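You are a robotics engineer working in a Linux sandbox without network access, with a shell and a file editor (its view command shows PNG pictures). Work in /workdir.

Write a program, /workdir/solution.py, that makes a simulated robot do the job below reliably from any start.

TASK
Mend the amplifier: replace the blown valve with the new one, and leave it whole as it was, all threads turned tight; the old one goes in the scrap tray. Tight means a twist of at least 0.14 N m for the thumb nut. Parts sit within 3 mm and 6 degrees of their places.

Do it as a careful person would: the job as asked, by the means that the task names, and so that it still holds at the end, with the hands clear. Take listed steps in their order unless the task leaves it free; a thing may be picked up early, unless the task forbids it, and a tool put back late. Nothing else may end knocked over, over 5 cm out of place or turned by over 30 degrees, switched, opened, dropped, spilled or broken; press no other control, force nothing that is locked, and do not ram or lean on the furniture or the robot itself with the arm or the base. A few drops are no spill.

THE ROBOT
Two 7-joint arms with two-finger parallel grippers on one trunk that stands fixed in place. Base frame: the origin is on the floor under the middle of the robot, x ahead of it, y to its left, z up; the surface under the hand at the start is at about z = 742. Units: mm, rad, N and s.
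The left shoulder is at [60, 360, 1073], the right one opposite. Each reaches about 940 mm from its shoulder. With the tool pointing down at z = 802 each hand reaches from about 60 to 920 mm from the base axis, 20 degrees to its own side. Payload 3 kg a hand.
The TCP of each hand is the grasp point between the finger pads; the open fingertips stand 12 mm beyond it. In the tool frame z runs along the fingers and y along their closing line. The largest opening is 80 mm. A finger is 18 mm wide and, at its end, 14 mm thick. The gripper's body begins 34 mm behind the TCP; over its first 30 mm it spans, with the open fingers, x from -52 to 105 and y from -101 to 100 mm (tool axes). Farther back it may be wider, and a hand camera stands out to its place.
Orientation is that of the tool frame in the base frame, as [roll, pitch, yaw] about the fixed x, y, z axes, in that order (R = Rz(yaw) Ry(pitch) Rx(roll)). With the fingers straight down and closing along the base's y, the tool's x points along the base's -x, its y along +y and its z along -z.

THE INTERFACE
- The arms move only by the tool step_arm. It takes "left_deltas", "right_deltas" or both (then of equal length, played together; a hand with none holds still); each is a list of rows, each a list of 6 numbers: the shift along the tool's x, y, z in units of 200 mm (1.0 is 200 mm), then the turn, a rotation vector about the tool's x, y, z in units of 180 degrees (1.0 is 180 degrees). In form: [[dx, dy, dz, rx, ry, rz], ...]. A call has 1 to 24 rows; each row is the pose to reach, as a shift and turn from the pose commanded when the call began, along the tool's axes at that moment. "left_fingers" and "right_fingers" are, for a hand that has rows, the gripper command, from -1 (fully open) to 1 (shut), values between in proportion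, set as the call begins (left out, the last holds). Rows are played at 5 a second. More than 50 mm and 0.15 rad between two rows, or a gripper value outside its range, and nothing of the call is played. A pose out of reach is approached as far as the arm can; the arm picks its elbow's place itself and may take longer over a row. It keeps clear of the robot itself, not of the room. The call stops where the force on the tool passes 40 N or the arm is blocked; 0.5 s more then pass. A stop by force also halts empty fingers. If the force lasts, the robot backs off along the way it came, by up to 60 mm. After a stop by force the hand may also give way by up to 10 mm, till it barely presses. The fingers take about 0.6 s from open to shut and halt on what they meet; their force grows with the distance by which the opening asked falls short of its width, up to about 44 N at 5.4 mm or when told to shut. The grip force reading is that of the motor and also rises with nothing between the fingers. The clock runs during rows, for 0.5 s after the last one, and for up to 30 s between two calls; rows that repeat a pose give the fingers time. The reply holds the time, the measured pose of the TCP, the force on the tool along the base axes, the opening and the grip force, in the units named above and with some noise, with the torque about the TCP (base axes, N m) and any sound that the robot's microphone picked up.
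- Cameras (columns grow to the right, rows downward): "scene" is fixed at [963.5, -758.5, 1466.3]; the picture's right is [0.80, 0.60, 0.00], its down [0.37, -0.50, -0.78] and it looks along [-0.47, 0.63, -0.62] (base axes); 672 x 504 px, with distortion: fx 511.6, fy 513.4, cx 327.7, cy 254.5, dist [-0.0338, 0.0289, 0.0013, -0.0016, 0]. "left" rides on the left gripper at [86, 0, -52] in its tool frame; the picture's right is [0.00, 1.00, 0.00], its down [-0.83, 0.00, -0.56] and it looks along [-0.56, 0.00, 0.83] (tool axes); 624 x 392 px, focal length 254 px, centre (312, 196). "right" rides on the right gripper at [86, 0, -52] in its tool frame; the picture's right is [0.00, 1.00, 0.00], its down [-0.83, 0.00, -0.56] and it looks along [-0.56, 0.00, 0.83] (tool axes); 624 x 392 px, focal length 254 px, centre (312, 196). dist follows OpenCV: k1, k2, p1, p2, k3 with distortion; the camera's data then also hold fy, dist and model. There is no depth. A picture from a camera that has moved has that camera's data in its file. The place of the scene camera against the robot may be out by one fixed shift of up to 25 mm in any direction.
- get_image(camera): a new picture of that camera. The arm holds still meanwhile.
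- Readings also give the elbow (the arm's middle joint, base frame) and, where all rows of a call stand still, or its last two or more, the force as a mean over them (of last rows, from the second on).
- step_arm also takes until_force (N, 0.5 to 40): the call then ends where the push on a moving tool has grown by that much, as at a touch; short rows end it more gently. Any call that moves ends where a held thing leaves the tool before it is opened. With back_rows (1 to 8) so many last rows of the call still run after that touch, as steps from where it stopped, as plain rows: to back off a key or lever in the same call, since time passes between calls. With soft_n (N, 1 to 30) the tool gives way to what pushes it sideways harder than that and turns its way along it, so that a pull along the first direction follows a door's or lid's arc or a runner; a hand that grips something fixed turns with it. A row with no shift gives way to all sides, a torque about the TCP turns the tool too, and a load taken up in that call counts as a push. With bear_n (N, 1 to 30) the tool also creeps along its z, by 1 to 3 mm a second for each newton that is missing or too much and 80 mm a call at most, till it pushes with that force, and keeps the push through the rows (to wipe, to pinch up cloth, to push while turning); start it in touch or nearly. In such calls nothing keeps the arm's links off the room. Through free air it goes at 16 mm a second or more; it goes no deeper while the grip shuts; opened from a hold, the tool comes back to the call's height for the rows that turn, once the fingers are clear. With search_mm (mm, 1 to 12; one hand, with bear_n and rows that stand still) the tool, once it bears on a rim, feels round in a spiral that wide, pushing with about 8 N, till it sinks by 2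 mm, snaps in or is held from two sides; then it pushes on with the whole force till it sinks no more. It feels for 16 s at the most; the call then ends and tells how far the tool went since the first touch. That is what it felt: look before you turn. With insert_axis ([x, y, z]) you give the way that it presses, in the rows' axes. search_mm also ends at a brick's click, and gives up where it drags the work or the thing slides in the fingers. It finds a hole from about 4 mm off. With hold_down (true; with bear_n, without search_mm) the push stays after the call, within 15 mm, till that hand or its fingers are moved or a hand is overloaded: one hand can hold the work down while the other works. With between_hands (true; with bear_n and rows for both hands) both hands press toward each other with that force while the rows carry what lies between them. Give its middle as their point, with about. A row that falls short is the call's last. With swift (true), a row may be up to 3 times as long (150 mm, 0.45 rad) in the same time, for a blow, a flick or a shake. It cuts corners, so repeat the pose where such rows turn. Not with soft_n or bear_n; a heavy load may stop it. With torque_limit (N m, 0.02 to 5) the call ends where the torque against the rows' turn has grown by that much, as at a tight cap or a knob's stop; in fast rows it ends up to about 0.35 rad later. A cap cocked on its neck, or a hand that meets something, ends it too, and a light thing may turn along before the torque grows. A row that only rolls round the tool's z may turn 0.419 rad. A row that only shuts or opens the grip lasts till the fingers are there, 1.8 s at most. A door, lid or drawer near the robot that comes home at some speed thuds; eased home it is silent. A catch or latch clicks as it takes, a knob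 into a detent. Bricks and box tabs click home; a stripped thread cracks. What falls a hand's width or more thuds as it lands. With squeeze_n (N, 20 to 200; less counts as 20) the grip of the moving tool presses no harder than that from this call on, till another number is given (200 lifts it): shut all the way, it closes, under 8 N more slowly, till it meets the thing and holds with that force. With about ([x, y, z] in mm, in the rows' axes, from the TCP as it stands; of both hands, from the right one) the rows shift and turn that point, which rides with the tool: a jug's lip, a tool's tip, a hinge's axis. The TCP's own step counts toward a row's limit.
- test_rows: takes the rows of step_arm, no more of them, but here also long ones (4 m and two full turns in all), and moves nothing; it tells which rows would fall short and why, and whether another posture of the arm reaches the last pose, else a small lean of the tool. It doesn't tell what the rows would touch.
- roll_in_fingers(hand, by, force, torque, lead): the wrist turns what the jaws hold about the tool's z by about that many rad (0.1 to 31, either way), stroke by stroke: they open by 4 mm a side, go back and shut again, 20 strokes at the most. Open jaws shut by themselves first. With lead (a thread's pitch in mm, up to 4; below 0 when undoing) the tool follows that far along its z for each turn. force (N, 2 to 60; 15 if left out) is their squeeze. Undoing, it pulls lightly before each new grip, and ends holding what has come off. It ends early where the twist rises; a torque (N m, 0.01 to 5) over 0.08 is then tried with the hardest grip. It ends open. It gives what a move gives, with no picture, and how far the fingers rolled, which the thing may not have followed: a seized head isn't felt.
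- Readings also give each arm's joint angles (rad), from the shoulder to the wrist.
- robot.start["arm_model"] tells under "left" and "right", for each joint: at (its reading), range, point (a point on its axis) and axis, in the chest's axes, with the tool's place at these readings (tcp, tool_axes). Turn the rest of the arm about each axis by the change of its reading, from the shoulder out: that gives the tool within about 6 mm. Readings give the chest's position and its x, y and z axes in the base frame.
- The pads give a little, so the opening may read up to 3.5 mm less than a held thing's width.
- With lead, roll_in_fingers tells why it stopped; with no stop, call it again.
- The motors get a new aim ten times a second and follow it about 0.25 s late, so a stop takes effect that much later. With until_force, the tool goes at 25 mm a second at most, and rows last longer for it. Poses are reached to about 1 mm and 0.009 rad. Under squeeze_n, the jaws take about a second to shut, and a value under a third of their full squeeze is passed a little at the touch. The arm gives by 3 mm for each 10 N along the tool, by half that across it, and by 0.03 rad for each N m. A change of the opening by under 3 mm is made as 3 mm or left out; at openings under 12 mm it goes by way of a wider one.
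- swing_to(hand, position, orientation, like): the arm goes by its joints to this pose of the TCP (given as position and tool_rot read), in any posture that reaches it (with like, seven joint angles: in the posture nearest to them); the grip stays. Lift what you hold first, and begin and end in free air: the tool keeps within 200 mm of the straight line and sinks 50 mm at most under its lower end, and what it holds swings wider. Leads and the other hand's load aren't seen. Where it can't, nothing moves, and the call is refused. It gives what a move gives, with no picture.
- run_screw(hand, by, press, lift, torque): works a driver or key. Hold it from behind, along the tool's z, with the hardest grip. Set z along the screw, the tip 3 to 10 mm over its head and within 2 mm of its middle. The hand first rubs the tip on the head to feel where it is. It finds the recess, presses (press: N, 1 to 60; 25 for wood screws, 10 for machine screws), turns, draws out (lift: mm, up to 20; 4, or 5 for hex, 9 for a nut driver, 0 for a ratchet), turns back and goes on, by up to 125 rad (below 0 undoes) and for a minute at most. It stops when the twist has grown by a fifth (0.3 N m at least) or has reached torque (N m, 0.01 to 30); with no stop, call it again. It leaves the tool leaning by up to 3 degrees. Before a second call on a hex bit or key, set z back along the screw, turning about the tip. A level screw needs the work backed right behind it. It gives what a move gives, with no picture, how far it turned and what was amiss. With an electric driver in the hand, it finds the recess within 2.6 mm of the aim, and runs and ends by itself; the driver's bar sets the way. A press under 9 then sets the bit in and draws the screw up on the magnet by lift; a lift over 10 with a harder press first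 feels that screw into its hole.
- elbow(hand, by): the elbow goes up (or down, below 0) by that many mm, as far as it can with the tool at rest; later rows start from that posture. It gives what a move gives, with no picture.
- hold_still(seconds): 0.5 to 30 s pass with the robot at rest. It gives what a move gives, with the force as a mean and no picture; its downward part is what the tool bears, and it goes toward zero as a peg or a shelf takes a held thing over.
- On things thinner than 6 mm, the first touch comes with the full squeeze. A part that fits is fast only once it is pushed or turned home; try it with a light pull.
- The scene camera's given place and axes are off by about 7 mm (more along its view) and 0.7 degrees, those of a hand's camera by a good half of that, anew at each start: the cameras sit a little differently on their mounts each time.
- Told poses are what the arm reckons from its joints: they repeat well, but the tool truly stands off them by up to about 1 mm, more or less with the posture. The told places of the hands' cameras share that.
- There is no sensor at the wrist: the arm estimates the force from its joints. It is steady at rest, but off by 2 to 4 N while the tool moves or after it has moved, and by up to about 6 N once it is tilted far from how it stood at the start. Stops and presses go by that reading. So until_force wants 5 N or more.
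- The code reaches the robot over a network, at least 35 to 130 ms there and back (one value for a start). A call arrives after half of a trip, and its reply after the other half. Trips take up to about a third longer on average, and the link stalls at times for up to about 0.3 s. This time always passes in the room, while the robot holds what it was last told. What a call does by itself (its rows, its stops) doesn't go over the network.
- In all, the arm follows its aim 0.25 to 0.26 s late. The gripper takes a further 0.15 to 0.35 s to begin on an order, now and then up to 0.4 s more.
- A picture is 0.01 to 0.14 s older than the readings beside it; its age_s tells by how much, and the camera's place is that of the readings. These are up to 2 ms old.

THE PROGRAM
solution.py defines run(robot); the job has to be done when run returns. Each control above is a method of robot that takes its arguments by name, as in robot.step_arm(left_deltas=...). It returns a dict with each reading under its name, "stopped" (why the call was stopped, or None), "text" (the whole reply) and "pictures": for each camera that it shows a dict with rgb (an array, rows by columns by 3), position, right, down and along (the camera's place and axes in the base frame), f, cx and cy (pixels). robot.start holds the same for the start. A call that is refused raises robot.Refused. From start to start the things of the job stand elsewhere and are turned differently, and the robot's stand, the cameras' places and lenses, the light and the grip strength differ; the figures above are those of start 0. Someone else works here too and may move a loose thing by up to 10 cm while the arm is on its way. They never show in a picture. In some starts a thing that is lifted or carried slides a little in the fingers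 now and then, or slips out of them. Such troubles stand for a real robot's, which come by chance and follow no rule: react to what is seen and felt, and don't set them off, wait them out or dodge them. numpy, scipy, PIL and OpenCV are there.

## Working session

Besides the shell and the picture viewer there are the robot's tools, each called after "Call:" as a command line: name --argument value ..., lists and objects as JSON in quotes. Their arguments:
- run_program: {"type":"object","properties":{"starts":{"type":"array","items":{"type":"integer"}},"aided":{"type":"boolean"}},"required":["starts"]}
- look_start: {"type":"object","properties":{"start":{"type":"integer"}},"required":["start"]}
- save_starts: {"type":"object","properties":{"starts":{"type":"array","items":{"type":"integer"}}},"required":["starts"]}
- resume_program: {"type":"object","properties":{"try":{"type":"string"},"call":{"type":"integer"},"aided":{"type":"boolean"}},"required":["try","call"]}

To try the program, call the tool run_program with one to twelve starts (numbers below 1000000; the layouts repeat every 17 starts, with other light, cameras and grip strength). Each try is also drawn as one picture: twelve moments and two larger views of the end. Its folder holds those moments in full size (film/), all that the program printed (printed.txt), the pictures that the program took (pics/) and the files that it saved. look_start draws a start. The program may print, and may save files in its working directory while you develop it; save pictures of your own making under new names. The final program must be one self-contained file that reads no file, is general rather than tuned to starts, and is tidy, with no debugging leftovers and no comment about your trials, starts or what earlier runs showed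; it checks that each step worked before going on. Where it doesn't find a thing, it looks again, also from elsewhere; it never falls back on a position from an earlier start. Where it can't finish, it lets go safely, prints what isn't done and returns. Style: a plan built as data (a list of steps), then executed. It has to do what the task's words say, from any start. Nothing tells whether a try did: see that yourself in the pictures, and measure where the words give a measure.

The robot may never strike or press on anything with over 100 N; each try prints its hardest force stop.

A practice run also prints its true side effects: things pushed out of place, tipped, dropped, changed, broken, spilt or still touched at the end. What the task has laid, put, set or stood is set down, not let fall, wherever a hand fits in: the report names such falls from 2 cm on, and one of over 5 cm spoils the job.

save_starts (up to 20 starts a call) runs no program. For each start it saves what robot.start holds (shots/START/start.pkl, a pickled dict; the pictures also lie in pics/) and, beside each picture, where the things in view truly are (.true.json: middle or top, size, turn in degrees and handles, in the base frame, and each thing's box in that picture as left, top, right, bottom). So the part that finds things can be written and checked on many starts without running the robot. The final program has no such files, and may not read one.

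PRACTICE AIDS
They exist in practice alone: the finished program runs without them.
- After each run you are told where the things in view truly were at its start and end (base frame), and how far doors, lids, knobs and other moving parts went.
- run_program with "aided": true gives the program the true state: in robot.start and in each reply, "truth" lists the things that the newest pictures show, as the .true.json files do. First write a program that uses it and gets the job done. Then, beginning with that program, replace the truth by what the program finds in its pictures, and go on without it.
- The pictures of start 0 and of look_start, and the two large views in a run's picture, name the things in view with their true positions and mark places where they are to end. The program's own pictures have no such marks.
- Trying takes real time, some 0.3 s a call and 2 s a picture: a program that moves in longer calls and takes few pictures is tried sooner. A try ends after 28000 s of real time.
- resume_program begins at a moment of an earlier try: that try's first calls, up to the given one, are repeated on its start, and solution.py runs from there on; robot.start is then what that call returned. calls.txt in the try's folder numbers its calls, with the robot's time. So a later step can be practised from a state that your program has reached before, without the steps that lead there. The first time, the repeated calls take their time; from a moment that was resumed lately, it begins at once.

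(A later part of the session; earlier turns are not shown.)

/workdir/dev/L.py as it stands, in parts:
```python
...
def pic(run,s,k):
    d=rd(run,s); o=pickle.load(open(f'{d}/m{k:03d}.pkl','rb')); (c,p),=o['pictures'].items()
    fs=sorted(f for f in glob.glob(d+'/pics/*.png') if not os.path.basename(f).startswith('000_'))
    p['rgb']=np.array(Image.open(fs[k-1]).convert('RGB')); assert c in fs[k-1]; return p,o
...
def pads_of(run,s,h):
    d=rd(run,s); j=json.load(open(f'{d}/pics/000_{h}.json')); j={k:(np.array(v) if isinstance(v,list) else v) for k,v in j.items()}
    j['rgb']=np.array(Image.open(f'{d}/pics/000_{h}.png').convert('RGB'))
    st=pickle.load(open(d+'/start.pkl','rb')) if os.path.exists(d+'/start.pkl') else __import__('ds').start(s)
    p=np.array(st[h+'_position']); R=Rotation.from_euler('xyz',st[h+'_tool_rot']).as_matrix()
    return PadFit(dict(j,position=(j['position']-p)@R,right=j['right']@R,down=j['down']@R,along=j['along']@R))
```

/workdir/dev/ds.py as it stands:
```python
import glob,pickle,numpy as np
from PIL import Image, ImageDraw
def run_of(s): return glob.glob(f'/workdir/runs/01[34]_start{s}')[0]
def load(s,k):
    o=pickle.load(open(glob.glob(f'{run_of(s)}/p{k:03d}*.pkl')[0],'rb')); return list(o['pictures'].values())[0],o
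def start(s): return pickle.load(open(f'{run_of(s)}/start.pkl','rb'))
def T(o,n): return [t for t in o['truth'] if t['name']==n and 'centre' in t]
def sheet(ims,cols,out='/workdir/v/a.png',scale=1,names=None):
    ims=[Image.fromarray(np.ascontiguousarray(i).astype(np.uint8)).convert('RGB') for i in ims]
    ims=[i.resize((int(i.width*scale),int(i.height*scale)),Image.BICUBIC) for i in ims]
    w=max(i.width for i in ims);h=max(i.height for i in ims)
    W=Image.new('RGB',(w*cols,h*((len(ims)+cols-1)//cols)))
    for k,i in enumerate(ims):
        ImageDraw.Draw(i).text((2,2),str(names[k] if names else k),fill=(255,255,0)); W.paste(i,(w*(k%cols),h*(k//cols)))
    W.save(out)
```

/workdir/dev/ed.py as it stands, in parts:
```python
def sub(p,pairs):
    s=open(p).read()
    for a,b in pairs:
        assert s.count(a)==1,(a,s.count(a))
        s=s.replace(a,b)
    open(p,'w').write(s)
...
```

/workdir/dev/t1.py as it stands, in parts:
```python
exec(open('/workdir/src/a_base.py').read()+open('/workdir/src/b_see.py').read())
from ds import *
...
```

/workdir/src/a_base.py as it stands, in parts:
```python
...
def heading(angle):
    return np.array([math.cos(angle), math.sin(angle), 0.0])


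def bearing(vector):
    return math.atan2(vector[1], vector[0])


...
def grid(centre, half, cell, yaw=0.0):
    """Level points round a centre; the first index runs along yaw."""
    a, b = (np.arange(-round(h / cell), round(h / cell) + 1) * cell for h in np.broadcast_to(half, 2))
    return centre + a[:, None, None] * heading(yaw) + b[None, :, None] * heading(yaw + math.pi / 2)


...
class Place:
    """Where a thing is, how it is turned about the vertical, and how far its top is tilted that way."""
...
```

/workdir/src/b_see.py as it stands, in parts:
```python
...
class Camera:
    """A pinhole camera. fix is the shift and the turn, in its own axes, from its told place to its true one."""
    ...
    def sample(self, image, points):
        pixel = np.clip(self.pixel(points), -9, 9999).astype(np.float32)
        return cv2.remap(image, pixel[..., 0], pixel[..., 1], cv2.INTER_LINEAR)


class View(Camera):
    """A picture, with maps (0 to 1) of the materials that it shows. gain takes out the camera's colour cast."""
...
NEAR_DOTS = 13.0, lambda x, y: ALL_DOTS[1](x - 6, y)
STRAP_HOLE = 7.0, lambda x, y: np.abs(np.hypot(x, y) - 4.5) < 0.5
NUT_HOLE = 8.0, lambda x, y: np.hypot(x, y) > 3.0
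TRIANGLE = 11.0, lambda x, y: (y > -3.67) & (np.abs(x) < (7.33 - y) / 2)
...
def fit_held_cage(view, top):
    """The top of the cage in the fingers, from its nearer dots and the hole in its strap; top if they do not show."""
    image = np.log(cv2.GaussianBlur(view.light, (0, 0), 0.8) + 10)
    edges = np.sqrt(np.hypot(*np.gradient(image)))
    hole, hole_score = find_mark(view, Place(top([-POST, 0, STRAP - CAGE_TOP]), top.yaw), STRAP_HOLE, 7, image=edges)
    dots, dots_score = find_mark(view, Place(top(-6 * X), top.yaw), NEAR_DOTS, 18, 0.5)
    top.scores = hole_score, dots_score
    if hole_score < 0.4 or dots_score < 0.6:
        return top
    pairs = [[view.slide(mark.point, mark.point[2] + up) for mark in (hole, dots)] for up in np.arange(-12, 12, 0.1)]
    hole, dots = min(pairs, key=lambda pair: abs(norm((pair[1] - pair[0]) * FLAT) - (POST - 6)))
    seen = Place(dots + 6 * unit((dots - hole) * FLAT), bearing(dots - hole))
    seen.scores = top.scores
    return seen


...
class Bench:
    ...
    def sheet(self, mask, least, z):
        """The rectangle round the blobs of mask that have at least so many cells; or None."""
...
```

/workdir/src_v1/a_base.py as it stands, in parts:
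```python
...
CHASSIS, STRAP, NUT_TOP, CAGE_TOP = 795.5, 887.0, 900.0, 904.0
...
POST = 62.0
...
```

View /workdir/start0/pics/000_scene.png

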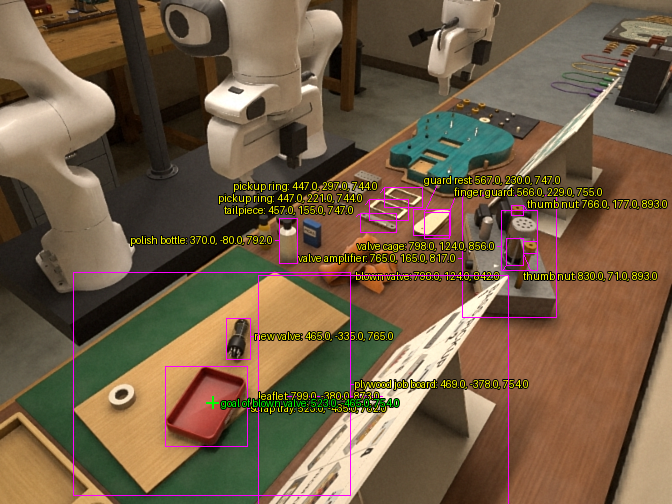

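```bash
cd /workdir; grep -n "def valve_axis" -A22 src_v1/b_see.py; grep -n "def hinders" -A10 src_v1/b_see.py; grep -n "^def search" -A22 src_v1/b_see.py; grep -n "def fit_valve" -A22 src_v1/b_see.py;  grep -n "def fit_tray" -A12 src_v1/b_see.py; cat dev/L.py dev/ed.py dev/lg.sh dev/t4.py
```

```text
427:    def valve_axis(self, place):
428-        """The spigot's tip and the direction to the top, for a valve that rests on the surfaces under place."""
429-        along = np.arange(BASE_FROM, VALVE_LENGTH - GLASS_RADIUS)
430-        least = (self.height(place(np.outer(along - VALVE_LENGTH / 2, X)))
431-                 + np.where(along <= BASE_TO, BASE_RADIUS, GLASS_RADIUS))
432-        balance, slopes = 42.0, np.linspace(-0.3, 0.3, 61)
433-        rests = (least - slopes[:, None] * (along - balance)).max(1)
434-        axis = unit(heading(place.yaw) + Z * slopes[rests.argmin()])
435-        return level(place((balance - VALVE_LENGTH / 2) * X), rests.min()) - axis * balance, axis
436-
437-
417:    def hinders(self, view, points):
418-        """Whether a fresh view shows anything but the mat or the board at these points."""
419-        bare = view.sample(np.maximum(view.green, view.plywood), points[None])[0] > 0.5
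420-        return bool(np.sum(~bare | (self.mat.depth(points) < -8)) > 1)
421-
422-    def before_leaflets(self, points):
423-        """Whether the points keep clear of the leaflets, which lean back from just behind the mat."""
424-        back = self.mat.point[0] + np.abs(turn(Z * self.mat.yaw)[0, :2]) @ self.mat.half
425-        return bool(np.all(points[:, 0] < back + 0.45 * (points[:, 2] - TABLE)))
426-
427-    def valve_axis(self, place):
253:def search(views, material, z, radius, fit, least, allowed):
254-    """Try fit at the strongest allowed blobs of a material at height z, view by view. Gives the best place, or None."""
255-    cell = 3.0
256-    for view in views:
257-        points = grid(level(view.point + view.axes[:, 2] * 250, z), 480, cell)
258-        seen = (view.sample(getattr(view, material), points) * allowed(points)).astype(np.float32)
259-        found = [fit(view, points[peak]) for peak in peaks(seen, radius / cell, 5)]
260-        found = [(place, score) for place, score in found if score > least and allowed(place.point)]
261-        if found:
262-            return max(found, key=lambda item: item[1])[0]
263-    return None
264-
265-
266-def fit_valve(view, point, reach=30):
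267-    place, _ = find_solid(view, view.dark, point, np.radians(np.arange(0, 360, 12)), VALVE, reach, 2.0)
268-    return find_solid(view, view.dark, place.point, place.yaw + np.radians(np.arange(-10, 11, 2)), VALVE, 6, 1.0)
269-
270-
271-def fit_tray(view, point):
272-    place, _ = find_solid(view, view.red, point, np.radians(np.arange(0, 180, 10)), TRAY, 30, 2.0)
273-    return find_solid(view, view.red, place.point, place.yaw + np.radians(np.arange(-8, 9, 2)), TRAY, 6, 1.0)
274-
275-
266:def fit_valve(view, point, reach=30):
267-    place, _ = find_solid(view, view.dark, point, np.radians(np.arange(0, 360, 12)), VALVE, reach, 2.0)
268-    return find_solid(view, view.dark, place.point, place.yaw + np.radians(np.arange(-10, 11, 2)), VALVE, 6, 1.0)
269-
270-
271-def fit_tray(view, point):
272-    place, _ = find_solid(view, view.red, point, np.radians(np.arange(0, 180, 10)), TRAY, 30, 2.0)
273-    return find_solid(view, view.red, place.point, place.yaw + np.radians(np.arange(-8, 9, 2)), TRAY, 6, 1.0)
274-
275-
276-def fit_nut(view, point):
277-    outline, score = find_solid(view, view.brass, point - Z * 4.5, [0.0], NUT, 15, 1.0)
278-    if score < 0.5:
279-        return outline, 0.0
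280-    return find_mark(view, Place(outline.point + Z * 4.5), NUT_HOLE, 5, image=view.rgb[..., 0].copy())
281-
282-
283-def fit_cage(view, point):
284-    """The cage's top near point, turned along its strap one way or the other."""
285-    tries = [find_mark(view, Place(point, yaw), ALL_DOTS, 30, 0.5) for yaw in np.radians(np.arange(0, 45, 5))]
286-    top, score = max(tries, key=lambda item: item[1])
287-    arm = np.array([[x, y, STRAP - CAGE_TOP] for x in (-54, -46, -38, 38, 46, 54) for y in (-5, 0, 5)])
288-    beside = np.array([[x, y, STRAP - CAGE_TOP] for x in (-66, -54, 54, 66) for y in (-14, 14)])
271:def fit_tray(view, point):
272-    place, _ = find_solid(view, view.red, point, np.radians(np.arange(0, 180, 10)), TRAY, 30, 2.0)
273-    return find_solid(view, view.red, place.point, place.yaw + np.radians(np.arange(-8, 9, 2)), TRAY, 6, 1.0)
274-
275-
276-def fit_nut(view, point):
277-    outline, score = find_solid(view, view.brass, point - Z * 4.5, [0.0], NUT, 15, 1.0)
278-    if score < 0.5:
279-        return outline, 0.0
280-    return find_mark(view, Place(outline.point + Z * 4.5), NUT_HOLE, 5, image=view.rgb[..., 0].copy())
281-
282-
283-def fit_cage(view, point):
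import glob,pickle,json,sys,os,re
for f in sorted(glob.glob('/workdir/src/[a-z]_*.py')): exec(compile(open(f).read(),f,'exec'))
from ds import sheet,T
from PIL import Image
np.set_printoptions(precision=2,suppress=True,linewidth=200)
def rd(run,s): return glob.glob(f'/workdir/runs/{int(run):03d}_start{s}')[0]
def pic(run,s,k):
    d=rd(run,s); o=pickle.load(open(f'{d}/m{k:03d}.pkl','rb')); (c,p),=o['pictures'].items()
    fs=sorted(f for f in glob.glob(d+'/pics/*.png') if not os.path.basename(f).startswith('000_'))
    p['rgb']=np.array(Image.open(fs[k-1]).convert('RGB')); assert c in fs[k-1]; return p,o
def npics(run,s): return len(glob.glob(rd(run,s)+'/m*.pkl'))
def show(items,cols=3,scale=.8,gam=.8):
    sheet([255*(pic(*i)[0]['rgb']/255.)**gam for i in items],cols,scale=scale,names=items)
if __name__=='__main__':
    show([tuple(int(x) for x in a.split(':')) for a in sys.argv[3:]],int(sys.argv[1]),float(sys.argv[2]))
def pads_of(run,s,h):
    d=rd(run,s); j=json.load(open(f'{d}/pics/000_{h}.json')); j={k:(np.array(v) if isinstance(v,list) else v) for k,v in j.items()}
    j['rgb']=np.array(Image.open(f'{d}/pics/000_{h}.png').convert('RGB'))
    st=pickle.load(open(d+'/start.pkl','rb')) if os.path.exists(d+'/start.pkl') else __import__('ds').start(s)
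    p=np.array(st[h+'_position']); R=Rotation.from_euler('xyz',st[h+'_tool_rot']).as_matrix()
    return PadFit(dict(j,position=(j['position']-p)@R,right=j['right']@R,down=j['down']@R,along=j['along']@R))
def sub(p,pairs):
    s=open(p).read()
    for a,b in pairs:
        assert s.count(a)==1,(a,s.count(a))
        s=s.replace(a,b)
    open(p,'w').write(s)
def between(p,a,b,new):
    s=open(p).read(); i=s.index(a); j=s.index(b,i+1) if b else len(s)
    open(p,'w').write(s[:i]+new+s[j:])
#!/bin/bash
# lg.sh RUN pattern : grep the logs of a run
for d in $(ls -d /workdir/runs/$1_start* | sort -V); do echo "== $(basename $d)"; grep -E "$2" $d/log.txt | sed -e 's/ cage \[.*//' | cut -c1-${3:-210}; done
import glob,pickle,json,sys,os,re
for f in ('a_base','b_see'): exec(open(f'/workdir/src/{f}.py').read())
src=open('L.py').read(); exec(src[src.index('from ds'):src.index("if __name__")]); exec(src[src.index('def pads_of'):])
import time
# held cage
for run,s in [(19,0),(19,3),(19,9),(19,12),(19,13),(19,16),(19,19),(19,8)]:
    log=open(rd(run,s)+'/log.txt').read(); a=log.index('9 put the cage back'); b=log.index('10 start the near')
    ks=sorted({int(k)+1 for k in re.findall(r'p(\d+)\] lower',log[a:b])})[:7]
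    h=re.search(r'arm (\w+)',log).group(1); fix=pads_of(run,s,h).fix
    for k in ks:
        p,o=pic(run,s,k); v=View(p,fix); t=T(o,'valve cage')[0]
        A=Camera(p,np.zeros(6)).axes; ax=-(A[:,1]*.83+A[:,2]*.56); yaw=bearing(-ax); tcp=np.array(p['position'])+heading(yaw)*86-Z*52
        r=fit_held_cage(v,Place(tcp+Z*11,yaw))
        print(s,k,np.round(r.scores,2),'seen-truth',r.point-np.array(t['centre'])-Z*48,round(math.degrees(wrap(2*(r.yaw-math.radians(t['yaw'])))/2),1),'inhand',Place(tcp+Z*11,yaw).local(r.point),round(math.degrees(wrap(r.yaw-yaw)),2),t['centre'],t['tilt'])
```

```bash
cd /workdir; ls runs; cat runs/019_start6/log.txt | cut -c1-230 | head -150
```

```text
002_start0
004_start6
005_start6
006_start16
007_start16
008_start6
009_start6
010_start6
011_start6
012_start6
013_start0
013_start1
013_start2
013_start3
013_start4
013_start5
013_start6
013_start7
013_start8
014_start10
014_start11
014_start12
014_start13
014_start14
014_start15
014_start16
014_start9
015_start11
016_start11
016_start16
016_start6
017_start0
017_start1
017_start16
017_start2
017_start3
017_start4
017_start5
017_start6
017_start7
018_start0
019_start0
019_start10
019_start12
019_start13
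019_start14
019_start15
019_start16
019_start19
019_start3
019_start5
019_start8
019_start9
020_start3
021_start19
021_start8cat: runs/019_start6/log.txt: No such file or directory
```

```bash
cd /workdir; cat runs/019_start3/log.txt | cut -c1-200 | head -120; cd dev; sed -i "s/    h=re.search(r'arm (\\\\w+)',log).group(1); fix=pads_of(run,s,h).fix/    h=list(pic(run,s,ks[0])[1]['pictures'])[0]; fix=pads_of(run,s,h).fix/" t4.py; python t4.py
```

```text
0 look over the bench (call 0, pic 0, t 0)
    [12 p4] fit_tray: (<[ 464.4 -249.2  762. ] 2.0>, 0.89) truth []
    [12 p4] fit_valve: (<[ 416.3 -620.7  763. ] 42.0>, 0.86) truth [([416.0, -618.0, 762.0], -40.0, 81)] old [([777.0, 95.0, 842.0], -116.0, 0)]
    [12 p4] fit_valve: (<[ 422. -616.  763.] 242.0>, 0.64) truth [([416.0, -618.0, 762.0], -40.0, 81)] old [([777.0, 95.0, 842.0], -116.0, 0)]
    [12 p4] fit_valve: (<[ 414.5 -647.8  763. ] 304.0>, 0.50) truth [([416.0, -618.0, 762.0], -40.0, 81)] old [([777.0, 95.0, 842.0], -116.0, 0)]
    [12 p4] fit_valve: (<[ 677.9 -417.8  763. ] 270.0>, 0.54) truth [([416.0, -618.0, 762.0], -40.0, 81)] old [([777.0, 95.0, 842.0], -116.0, 0)]
    [12 p4] fit_valve: (<[ 677.9 -422.   763. ] 90.0>, 0.54) truth [([416.0, -618.0, 762.0], -40.0, 81)] old [([777.0, 95.0, 842.0], -116.0, 0)]
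1 measure the amplifier (call 13, pic 4, t 14.2)
    [27 p8] fit_amp: <[778.1  94.6   0. ] -115.7> rms 0.46 n [10, 12, 12] truth [([777.0, 95.0, 856.0], -116.0, 0)]
    [32 p9] follow: <[777.4  94.5   0. ] -115.8> truth [([793.0, 145.0, 817.0], -116.0, 0)] cage [([777.0, 95.0, 856.0], -116.0, 0)] nuts [([804.0, 151.0, 893.0], -116.0, 0), ([751.0, 39.0, 893.0], -1
2 unscrew the far thumb nut (call 32, pic 9, t 34.1)
    [36 p10] follow: <[778.1  94.5   0. ] -115.7> truth [([793.0, 145.0, 817.0], -116.0, 0)] cage [([777.0, 95.0, 856.0], -116.0, 0)] nuts [([804.0, 151.0, 893.0], -116.0, 0), ([751.0, 39.0, 893.0], -
    [115 p10] is_free: True [803.9 150.7 906.2] l [804.4 151.  911.4] d[ 0.5  0.3 -0.8] F[-0.7, 1.5, -1.1] w20.6/23.4
3 put the far thumb nut aside (call 115, pic 10, t 171.5)
    [116 p10] parking: <[621.  99. 740.] -25.0>
    [120 p10] feel: touched l [621.   98.9 754.9] d[ 0.  -0.1  0. ] F[-0.6, 0.2, 0.8] w20.6/23.7
    [120 p10] lower: -0.6 l [621.   98.9 754.9] d[ 0.  -0.1  0. ] F[-0.6, 0.2, 0.8] w20.6/23.7
4 unscrew the near thumb nut (call 122, pic 10, t 187.2)
    [128 p11] follow: <[778.   94.4   0. ] -115.7> truth [([793.0, 145.0, 817.0], -116.0, 0)] cage [([777.0, 95.0, 856.0], -116.0, 0)] nuts [([621.0, 99.0, 746.0], -168.0, 0), ([751.0, 39.0, 893.0], -
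    [202 p11] is_free: True [751.   38.5 906.2] l [751.3  38.6 912.6] d[0.3 0.  0.4] F[-0.3, 0.4, 0.9] w20.6/22.4
5 put the near thumb nut aside (call 202, pic 11, t 325.2)
    [203 p11] parking: <[612. -72. 740.] 21.9>
    [207 p11] feel: touched l [613.1 -72.7 755.8] d[ 1.1 -0.7  0. ] F[-0.9, 0.9, 1.9] w20.6/23.0
    [207 p11] lower: 0.3 l [613.1 -72.7 755.8] d[ 1.1 -0.7  0. ] F[-0.9, 0.9, 1.9] w20.6/23.0
6 put the cage aside (call 209, pic 11, t 339.6)
    [215 p12] follow: <[778.3  94.2   0. ] -115.6> truth [([794.0, 144.0, 817.0], -115.0, 0)] cage [([778.0, 94.0, 856.0], -115.0, 0)] nuts [([621.0, 99.0, 746.0], -168.0, 0), ([612.0, -72.0, 746.0], 
    [227 p12] grip: True l [778.2  94.3 893.3] d[ 0.1 -0.1  0.6] F[1.2, 1.0, 1.3] w45.6/24.4
    [229 p12] parking: <[657. 261. 740.] -9.4>
    [233 p12] feel: touched l [657.5 260.9 825.4] d[ 0.5 -0.1  0. ] F[-0.7, 0.5, 1.1] w45.6/24.8
    [233 p12] lower: 0.4 l [657.5 260.9 825.4] d[ 0.5 -0.1  0. ] F[-0.7, 0.5, 1.1] w45.6/24.8
7 lay the blown valve in the scrap tray (call 235, pic 12, t 382.1)
    [242 p13] follow: <[778.   94.1   0. ] -115.6> truth [([794.0, 144.0, 817.0], -115.0, 0)] cage [([658.0, 261.0, 788.0], -9.0, 0)] nuts [([621.0, 99.0, 746.0], -168.0, 0), ([612.0, -72.0, 746.0], -
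    [248 p13] grip: True l [778.   94.2 868.2] d[ 0.3  0.1 -0.4] F[0.0, 2.6, 1.9] w28.4/24.4
      [249] heard: pop
    [273 p13] grip: True r [ 499.7  -20.3 1031.8] d[-0.4 -0.2  0. ] F[0.5, 1.1, 2.5] w30.8/23.8
    [280 p14] fit_tray: (<[ 465.4 -253.5  762. ] -2.0>, 0.96) truth [([461.0, -254.0, 762.0], -2.0, 0)]
    [283 p15] fit_tray: (<[ 465.3 -253.5  762. ] -2.0>, 0.93) truth [([461.0, -254.0, 762.0], -2.0, 0)]
    [285 p15] feel: touched r [ 445.  -253.1  771.5] d[ 0.2 -0.3  0. ] F[1.1, 2.5, 1.9] w30.8/24.1
    [285 p15] lower: 0.5 r [ 445.  -253.1  771.5] d[ 0.2 -0.3  0. ] F[1.1, 2.5, 1.9] w30.8/24.1
8 fit the new valve (call 287, pic 15, t 466.7)
    [293 p16] fit_valve: (<[ 417.1 -618.1  763. ] 48.0>, 0.87) truth [([416.0, -618.0, 762.0], -40.0, 81)] old [([465.0, -259.0, 769.0], -85.0, 92)]
    [293 p16] fit_valve: (<[ 417.1 -645.4  763. ] 334.0>, 0.52) truth [([416.0, -618.0, 762.0], -40.0, 81)] old [([465.0, -259.0, 769.0], -85.0, 92)]
    [293 p16] fit_valve: (<[ 452.5 -601.9  763. ] 350.0>, 0.41) truth [([416.0, -618.0, 762.0], -40.0, 81)] old [([465.0, -259.0, 769.0], -85.0, 92)]
    [297 p17] fit_valve: (<[ 418.7 -615.5  763.1] 50.0>, 0.80) truth [([416.0, -618.0, 762.0], -40.0, 81)] old [([465.0, -259.0, 769.0], -85.0, 92)]
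    [297 p17] hinders: True
    [297 p17] hinders: False
    [306 p17] grip: True r [ 430.1 -603.1  768.3] d[ 0.5 -0.5 -0.6] F[2.6, 1.8, 2.4] w27.7/24.8
    [307 p17] parking: <[ 468. -405.  750.] -6.3>
    [311 p17] feel: touched r [ 485.5 -407.6  768.5] d[ 0.1 -0.7  0. ] F[2.2, 1.2, 3.3] w27.7/24.9
    [311 p17] lower: 0.5 r [ 485.5 -407.6  768.5] d[ 0.1 -0.7  0. ] F[2.2, 1.2, 3.3] w27.7/24.9
    [317 p18] fit_valve: (<[ 467.9 -392.8  763. ] 350.0>, 0.90) truth [([465.0, -395.0, 765.0], -97.0, 92)] old [([465.0, -259.0, 769.0], -85.0, 92)]
    [317 p18] fit_valve: (<[ 467.9 -392.8  763. ] 350.0>, 0.90) truth [([465.0, -395.0, 765.0], -97.0, 92)] old [([465.0, -259.0, 769.0], -85.0, 92)]
    [317 p18] fit_valve: (<[ 359.7 -117.1  763. ] 238.0>, 0.46) truth [([465.0, -395.0, 765.0], -97.0, 92)] old [([465.0, -259.0, 769.0], -85.0, 92)]
    [317 p18] fit_valve: (<[ 377.9 -551.7  763. ] 306.0>, 0.43) truth [([465.0, -395.0, 765.0], -97.0, 92)] old [([465.0, -259.0, 769.0], -85.0, 92)]
    [320 p19] fit_valve: (<[ 467.3 -394.2  765.7] 352.0>, 0.87) truth [([465.0, -395.0, 765.0], -97.0, 92)] old [([465.0, -259.0, 769.0], -85.0, 92)]
    [320 p19] hinders: False
    [326 p19] grip: True r [ 447.4 -390.7  768.1] d[ 0.1 -0.  -0.2] F[0.9, 0.8, 2.8] w30.3/24.2
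    [345 p19] grip: True l [ 500.4   27.3 1029.3] d[ 0.4 -0.2 -0.7] F[1.1, 1.3, 1.1] w27.7/27.0
    [349 p20] __init__: <stripe sc 0.76 roll 0.0 ang 39 aside 1.1 along -0.7 outl 1.59> truth [([501.0, -2.0, 1030.0], -1.0, 90)]
    [349 p20] stripe_in: <stripe sc 0.76 roll -43.1 ang 39 aside 1.1 along -0.7 outl 1.59>
    [370 p20] grip: True r [ 500.4  -25.3 1030.5] d[ 0.4 -0.9  0.2] F[2.5, 1.2, 0.1] w31.3/24.0
    [387 p20] grip: True l [ 499.3   27.4 1030. ] d[-0.1 -0.1 -0.7] F[1.3, 0.1, 1.7] w28.2/27.0
    [391 p21] __init__: <stripe sc 1.24 roll 0.0 ang -3 aside 0.9 along -1.3 outl 1.46> truth [([500.0, -2.0, 1030.0], -2.0, 89)]
    [391 p21] stripe_in: <stripe sc 1.24 roll -0.6 ang -3 aside 0.9 along -1.3 outl 1.46>
    [398 p22] follow: <[778.5  94.1   0. ] -115.6> truth [([794.0, 144.0, 817.0], -115.0, 0)] cage [([658.0, 261.0, 788.0], -9.0, 0)] nuts [([621.0, 99.0, 746.0], -168.0, 0), ([612.0, -72.0, 746.0], -
    [398 p22] __init__: <stripe sc 1.41 roll 0.0 ang 2 aside -1.7 along 0.8 outl 0.55> truth [([779.0, 94.0, 972.0], -113.0, 1)]
    [398 p22] stripe_in: <stripe sc 1.41 roll -5.4 ang 2 aside -1.7 along 0.8 outl 0.55>
    [406 p22] feel: touched l [777.6  92.9 876.7] d[0.8 0.9 0. ] F[1.3, 2.6, 1.6] w28.2/27.1
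      [407] heard: snap
    [407 p22] feel: touched l [778.5  92.9 869.7] d[ 2.3  0.7 -0.2] F[1.9, 2.6, 1.8] w28.4/23.9
    [418 p23] __init__: <stripe sc 1.27 roll 0.0 ang -4 aside 0.4 along 0.8 outl 0.65> truth [([778.0, 93.0, 842.0], -119.0, 2)]
9 put the cage back (call 418, pic 23, t 659.6)
    [425 p24] fit_cage: (<[658.3 260.8 836. ] 170.0>, 0.94) truth [([658.0, 261.0, 788.0], -9.0, 0)]
    [431 p24] grip: True l [658.7 261.  825.2] d[0.4 0.2 0.2] F[0.6, 0.4, 1.2] w45.6/27.6
    [437 p25] follow: <[778.3  94.1   0. ] -115.6> truth [([794.0, 144.0, 817.0], -115.0, 0)] cage [([777.0, 94.0, 963.0], -25.0, 0)] nuts [([621.0, 99.0, 746.0], -168.0, 0), ([612.0, -72.0, 746.0], -
    [456 p25] feel: touched l [778.4  93.7 900.9] d[ 0.1 -1.   0. ] F[-0.1, 1.4, 1.6] w45.6/27.9
    [458 p25] feel: touched l [778.1  93.8 900.2] d[-0.2 -0.9  0. ] F[0.5, 1.2, 1.1] w45.6/27.7
    [458 p25] lower: 7.2 l [778.1  93.8 900.2] d[-0.2 -0.9  0. ] F[0.5, 1.2, 1.1] w45.6/27.7
    [460 p26] height_over: 910.7 truth [([779.0, 95.0, 864.0], -116.0, 0)]
    [464 p26] feel: touched l [777.9  92.3 900.9] d[0.7 0.4 0. ] F[0.2, 1.8, 0.9] w45.6/27.8
    [466 p26] feel: touched l [777.7  92.  901.1] d[0.5 0.1 0. ] F[-0.4, 2.8, 1.6] w45.6/27.5
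    [466 p26] lower: 8.1 l [777.7  92.  901.1] d[0.5 0.1 0. ] F[-0.4, 2.8, 1.6] w45.6/27.5
    [468 p27] height_over: 911.1 truth [([778.0, 93.0, 864.0], -116.0, 0)]
    [477 p27] feel: touched l [780.4  95.7 902.3] d[ 0.8 -0.9  0. ] F[0.3, 1.1, 2.6] w45.6/27.4
    [479 p27] feel: touched l [779.9  96.2 902.4] d[ 0.3 -0.4  0. ] F[1.2, 1.7, 1.8] w45.6/27.2
    [479 p27] lower: 9.4 l [779.9  96.2 902.4] d[ 0.3 -0.4  0. ] F[1.2, 1.7, 1.8] w45.6/27.2
    [481 p28] height_over: 912.3 truth [([780.0, 97.0, 865.0], -116.0, 0)]
    [490 p28] feel: touched l [779.6  94.5 902. ] d[ 1.  -0.5  0. ] F[-0.1, 0.2, 1.8] w45.6/27.0
    [492 p28] feel: touched l [778.5  94.5 901.6] d[-0.1 -0.5  0. ] F[0.5, 0.4, 1.1] w45.6/27.4
    [492 p28] lower: 8.6 l [778.5  94.5 901.6] d[-0.1 -0.5  0. ] F[0.5, 0.4, 1.1] w45.6/27.4
    [494 p29] height_over: 911.6 truth [([779.0, 95.0, 865.0], -114.0, 0)]
    [500 p29] feel: touched l [778.4  93.7 900.6] d[ 0.2 -0.9  0. ] F[-0.3, 0.6, 0.5] w45.6/27.2
    [502 p29] feel: touched l [778.2  93.7 899.3] d[ 0.  -0.9  0. ] F[-0.5, 1.4, 0.9] w45.6/27.7
    [502 p29] lower: 6.3 l [778.2  93.7 899.3] d[ 0.  -0.9  0. ] F[-0.5, 1.4, 0.9] w45.6/27.7
    [504 p30] height_over: 910.0 truth [([780.0, 96.0, 863.0], -117.0, 2)]
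    [513 p30] feel: touched l [779.7  93.6 902.9] d[0.1 0.2 0. ] F[0.7, 1.4, 0.9] w45.6/27.1
    [515 p30] feel: touched l [779.3  93.5 901.6] d[-0.3  0.1  0. ] F[-1.5, 2.4, 1.8] w45.6/27.9
    [515 p30] lower: 8.6 l [779.3  93.5 901.6] d[-0.3  0.1  0. ] F[-1.5, 2.4, 1.8] w45.6/27.9
    [517 p31] height_over: 911.9 truth [([780.0, 95.0, 865.0], -116.0, 1)]
    [526 p31] feel: touched l [777.2  94.7 892.6] d[ 0.6 -0.9  0. ] F[0.7, 1.0, 2.2] w45.6/27.1
    [526 p31] lower: -0.4 l [777.2  94.7 892.6] d[ 0.6 -0.9  0. ] F[0.7, 1.0, 2.2] w45.6/27.1
    [528 p32] height_over: 903.1 truth [([778.0, 95.0, 856.0], -116.0, 0)]
10 start the near thumb nut (call 530, pic 32, t 793.1)
    [537 p33] fit_nut: (<[612.5 -73.  753. ] 0.0>, 0.99) truth [([612.0, -72.0, 746.0], -121.0, 0)]
    [552 p34] follow: <[778.4  94.1   0. ] -115.6> truth [([794.0, 144.0, 817.0], -115.0, 0)] cage [([778.0, 95.0, 856.0], -116.0, 0)] nuts [([621.0, 99.0, 746.0], -168.0, 0), ([778.0, 94.0, 990.0], -
    [562 p34] feel: touched l [751.4  38.8 910.1] d[0.2 0.1 0. ] F[-1.1, 1.4, 1.4] w20.6/24.7
    [562 p34] lower: 1.6 l [751.4  38.8 910.1] d[0.2 0.1 0. ] F[-1.1, 1.4, 1.4] w20.6/24.7
11 screw the near thumb nut tight (call 567, pic 34, t 846.0)
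    [573 p35] follow: <[778.5  94.2   0. ] -115.6> truth [([794.0, 144.0, 817.0], -115.0, 0)] cage [([778.0, 95.0, 856.0], -116.0, 0)] nuts [([621.0, 99.0, 746.0], -168.0, 0), ([751.0, 39.0, 899.0], 1
    [631 p35] release: -0.04 [750.6  38.8 900.2] ff 0.1
    [635 p35] release: 0.30 [750.4  38.9 900. ] ff 0.1
    [639 p35] release: 0.33 [750.4  38.9 900. ] ff 0.0
    [643 p35] release: 0.39 [750.4  38.9 900. ] ff 0.1
    [647 p35] release: 0.27 [750.3  38.9 900. ] ff 0.0
12 start the far thumb nut (call 649, pic 35, t 993.0)
    [655 p36] fit_nut: (<[621.7  98.8 753. ] 0.0>, 0.99) truth [([621.0, 99.0, 746.0], -168.0, 0)]
    [667 p37] follow: <[777.8  94.3   0. ] -115.8> truth [([793.0, 144.0, 817.0], -116.0, 0)] cage [([777.0, 95.0, 856.0], -116.0, 0)] nuts [([778.0, 94.0, 992.0], -169.0, 0), ([750.0, 39.0, 893.0], -
    [677 p37] feel: touched l [804.2 150.6 908. ] d[-0.8  0.9  0. ] F[-2.7, 2.2, 0.1] w20.6/24.6
    [677 p37] lower: -0.5 l [804.2 150.6 908. ] d[-0.8  0.9  0. ] F[-2.7, 2.2, 0.1] w20.6/24.6
13 screw the far thumb nut tight (call 682, pic 37, t 1037.7)
0 23 [0.27 0.91] seen-truth [-1.27  0.25  1.1 ] -0.8 inhand [0. 0. 0.] 0.0 [797.0, 122.0, 856.0] 0
3 26 [0.   0.94] seen-truth [ 0.26 -0.67  0.5 ] 0.3 inhand [0. 0. 0.] 0.0 [779.0, 95.0, 864.0] 0
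3 27 [0.   0.94] seen-truth [ 0.7  -0.69  1.  ] 0.3 inhand [0. 0. 0.] 0.0 [778.0, 93.0, 864.0] 0
3 28 [0.17 0.94] seen-truth [ 0.71 -0.8   1.  ] 0.3 inhand [0. 0. 0.] 0.0 [780.0, 97.0, 865.0] 0
3 29 [0.17 0.95] seen-truth [ 0.38 -0.5   0.5 ] -0.1 inhand [0. 0. 0.] 0.0 [779.0, 95.0, 865.0] 0
3 30 [0.18 0.9 ] seen-truth [-0.61 -2.29  0.6 ] -0.3 inhand [0. 0. 0.] 0.0 [780.0, 96.0, 863.0] 2
3 31 [0.16 0.94] seen-truth [ 0.45 -1.62  0.2 ] 0.0 inhand [0. 0. 0.] 0.0 [780.0, 95.0, 865.0] 1
3 32 [0.36 0.95] seen-truth [ 0.16 -0.12  0.5 ] 0.3 inhand [0. 0. 0.] 0.0 [778.0, 95.0, 856.0] 0
9 27 [0.43 0.84] seen-truth [-0.77  1.65  0.  ] 0.9 inhand [ 1.83  0.11 -0.1 ] 0.42 [792.0, -102.0, 856.0] 0
9 28 [0.28 0.83] seen-truth [-0.6  -0.13 -0.1 ] 0.5 inhand [0. 0. 0.] 0.0 [792.0, -100.0, 865.0] 0
9 29 [0.25 0.84] seen-truth [-0.84 -0.53  0.4 ] 0.5 inhand [0. 0. 0.] 0.0 [793.0, -105.0, 865.0] 0
9 30 [0.2 0.8] seen-truth [-0.48  1.82  0.2 ] -0.0 inhand [0. 0. 0.] 0.0 [793.0, -104.0, 861.0] 3
9 31 [0.25 0.81] seen-truth [-0.71 -0.1  -0.8 ] -0.2 inhand [0. 0. 0.] 0.0 [792.0, -102.0, 865.0] 0
9 32 [0.25 0.83] seen-truth [-1.62 -0.41 -0.2 ] -0.6 inhand [0. 0. 0.] 0.0 [792.0, -102.0, 861.0] 0
9 33 [0.27 0.83] seen-truth [-0.33 -0.91 -0.3 ] -0.6 inhand [0. 0. 0.] 0.0 [794.0, -101.0, 865.0] 0
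12 25 [0.54 0.75] seen-truth [-0.48  1.17 -0.  ] 0.8 inhand [0.55 0.19 0.2 ] 1.38 [725.0, -55.0, 856.0] 0
13 25 [0.37 0.87] seen-truth [-0.75 -0.82 -0.1 ] -0.4 inhand [0. 0. 0.] 0.0 [741.0, -116.0, 856.0] 0
16 23 [0.21 0.85] seen-truth [-1.54  1.48 -0.4 ] 0.5 inhand [0. 0. 0.] 0.0 [859.0, 277.0, 864.0] 2
16 24 [0.22 0.88] seen-truth [-0.51  1.2  -0.6 ] 0.3 inhand [0. 0. 0.] 0.0 [860.0, 275.0, 866.0] 0
16 25 [0.29 0.88] seen-truth [-1.01  1.19 -0.2 ] 0.1 inhand [0. 0. 0.] 0.0 [857.0, 278.0, 856.0] 0
19 23 [0.22 0.87] seen-truth [ 1.65  0.17 -0.5 ] -0.0 inhand [0. 0. 0.] 0.0 [731.0, -13.0, 864.0] 0
19 24 [0.37 0.87] seen-truth [ 1.41 -0.08  0.1 ] 0.3 inhand [0. 0. 0.] 0.0 [730.0, -14.0, 856.0] 0
8 34 [0.33 0.87] seen-truth [-0.02 -1.96  3.7 ] -0.5 inhand [0. 0. 0.] 0.0 [809.0, 130.0, 856.0] 0
```

```bash
cd /workdir/dev; cat > t7.py <<'E'
from L import *
ims=[];names=[]
for run,s,k in [(19,0,23),(19,3,26),(19,3,32),(19,9,27),(19,12,25),(19,16,23),(19,19,23),(19,8,34),(19,3,25),(19,13,25),(19,9,26),(19,12,24)]:
    p,o=pic(run,s,k); h=list(o['pictures'])[0]; fix=pads_of(run,s,h).fix; v=View(p,fix)
    A=Camera(p,np.zeros(6)).axes; ax=-(A[:,1]*.83+A[:,2]*.56); yaw=bearing(-ax); tcp=np.array(p['position'])+heading(yaw)*86-Z*52
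    top=Place(tcp+Z*11,yaw)
    g=grid(top([-POST+10,0,STRAP-CAGE_TOP]),(28,20),0.125,yaw)
    im=v.sample(v.rgb,g)[::-1,::-1]; im=255*(im/im.max())**.7
    ims.append(im); names.append((s,k))
sheet(ims,6,scale=.8,names=names)
E
python t7.py; python L.py 2 1.0 19:3:26 19:3:25; cp ../v/a.png ../v/b.png; python t7.py
```

```text
(no output)
```

View /workdir/v/a.png

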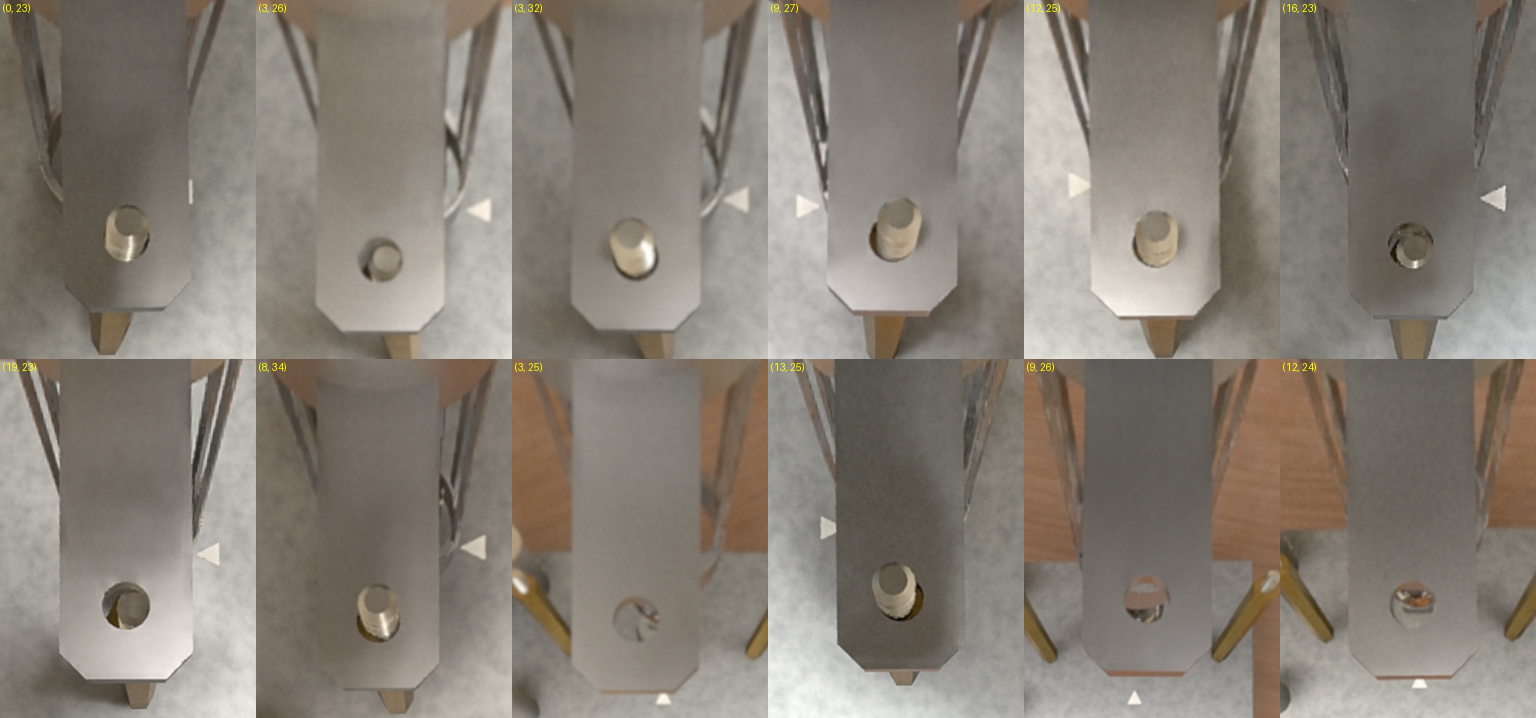

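View /workdir/v/b.png

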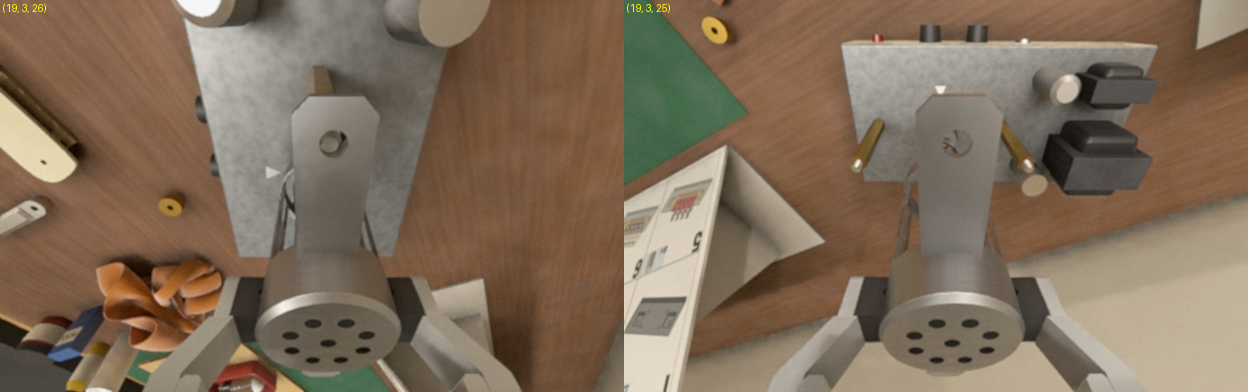

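```bash
cd /workdir/dev; python - <<'E'
from ed import *
sub('/workdir/src/b_see.py',[
("STRAP_HOLE = 7.0, lambda x, y: np.abs(np.hypot(x, y) - 4.5) < 0.5\n",
 "STRAP_END = 14.0, lambda x, y: np.abs(np.max([np.abs(y) - 10, -x - 11, (np.abs(y) - x - 17) * 0.7], 0)) < 0.4\n"),
("STRAP_HOLE, 7, image=edges)","STRAP_END, 7, image=edges)"),
("from its nearer dots and the hole in its strap","from its nearer dots and the end of its strap"),
])
E
python t4.py
```

```text
0 23 [0.21 0.91] seen-truth [-1.27  0.25  1.1 ] -0.8 inhand [0. 0. 0.] 0.0 [797.0, 122.0, 856.0] 0
3 26 [0.48 0.94] seen-truth [1.88 1.51 0.2 ] 0.2 inhand [-2.66  0.52 -0.3 ] -0.08 [779.0, 95.0, 864.0] 0
3 27 [0.53 0.94] seen-truth [2.26 1.4  0.6 ] 0.2 inhand [-2.56  0.5  -0.4 ] -0.11 [778.0, 93.0, 864.0] 0
3 28 [0.44 0.94] seen-truth [2.3  1.26 0.6 ] 0.2 inhand [-2.54  0.54 -0.4 ] -0.12 [780.0, 97.0, 865.0] 0
3 29 [0.46 0.95] seen-truth [1.96 1.85 0.1 ] -0.2 inhand [-2.79  0.48 -0.4 ] -0.13 [779.0, 95.0, 865.0] 0
3 30 [0.36 0.9 ] seen-truth [-0.61 -2.29  0.6 ] -0.3 inhand [0. 0. 0.] 0.0 [780.0, 96.0, 863.0] 2
3 31 [0.45 0.94] seen-truth [1.83 0.51 0.3 ] -0.3 inhand [-2.52  0.3   0.1 ] -0.33 [780.0, 95.0, 865.0] 1
3 32 [0.43 0.95] seen-truth [1.56 1.97 0.5 ] 0.1 inhand [-2.49  0.36  0.  ] -0.25 [778.0, 95.0, 856.0] 0
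9 27 [0.43 0.84] seen-truth [-0.41 -0.18  0.8 ] -0.0 inhand [-0.03  0.09  0.7 ] -0.52 [792.0, -102.0, 856.0] 0
9 28 [0.44 0.83] seen-truth [-0.64 -0.17  0.5 ] -0.1 inhand [-0.04  0.04  0.6 ] -0.53 [792.0, -100.0, 865.0] 0
9 29 [0.48 0.84] seen-truth [-0.91 -0.47  1.1 ] -0.0 inhand [0.07 0.06 0.7 ] -0.49 [793.0, -105.0, 865.0] 0
9 30 [0.26 0.8 ] seen-truth [-0.48  1.82  0.2 ] -0.0 inhand [0. 0. 0.] 0.0 [793.0, -104.0, 861.0] 3
9 31 [0.41 0.81] seen-truth [-0.62 -0.26  0.3 ] -0.2 inhand [-0.16 -0.06  1.1 ] 0.07 [792.0, -102.0, 865.0] 0
9 32 [0.39 0.83] seen-truth [-1.62 -0.41 -0.2 ] -0.6 inhand [0. 0. 0.] 0.0 [792.0, -102.0, 861.0] 0
9 33 [0.4  0.83] seen-truth [-0.33 -0.91 -0.3 ] -0.6 inhand [0. 0. 0.] 0.0 [794.0, -101.0, 865.0] 0
12 25 [0.6  0.75] seen-truth [-0.29 -0.15  0.7 ] -0.0 inhand [-0.77  0.06  0.9 ] 0.59 [725.0, -55.0, 856.0] 0
13 25 [0.42 0.87] seen-truth [-0.45 -0.66  0.4 ] 0.2 inhand [ 0.31 -0.12  0.5 ] 0.6 [741.0, -116.0, 856.0] 0
16 23 [0.2  0.85] seen-truth [-1.54  1.48 -0.4 ] 0.5 inhand [0. 0. 0.] 0.0 [859.0, 277.0, 864.0] 2
16 24 [0.38 0.88] seen-truth [-0.51  1.2  -0.6 ] 0.3 inhand [0. 0. 0.] 0.0 [860.0, 275.0, 866.0] 0
16 25 [0.15 0.88] seen-truth [-1.01  1.19 -0.2 ] 0.1 inhand [0. 0. 0.] 0.0 [857.0, 278.0, 856.0] 0
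19 23 [0.34 0.87] seen-truth [ 1.65  0.17 -0.5 ] -0.0 inhand [0. 0. 0.] 0.0 [731.0, -13.0, 864.0] 0
19 24 [0.37 0.87] seen-truth [ 1.41 -0.08  0.1 ] 0.3 inhand [0. 0. 0.] 0.0 [730.0, -14.0, 856.0] 0
8 34 [0.26 0.87] seen-truth [-0.02 -1.96  3.7 ] -0.5 inhand [0. 0. 0.] 0.0 [809.0, 130.0, 856.0] 0
```

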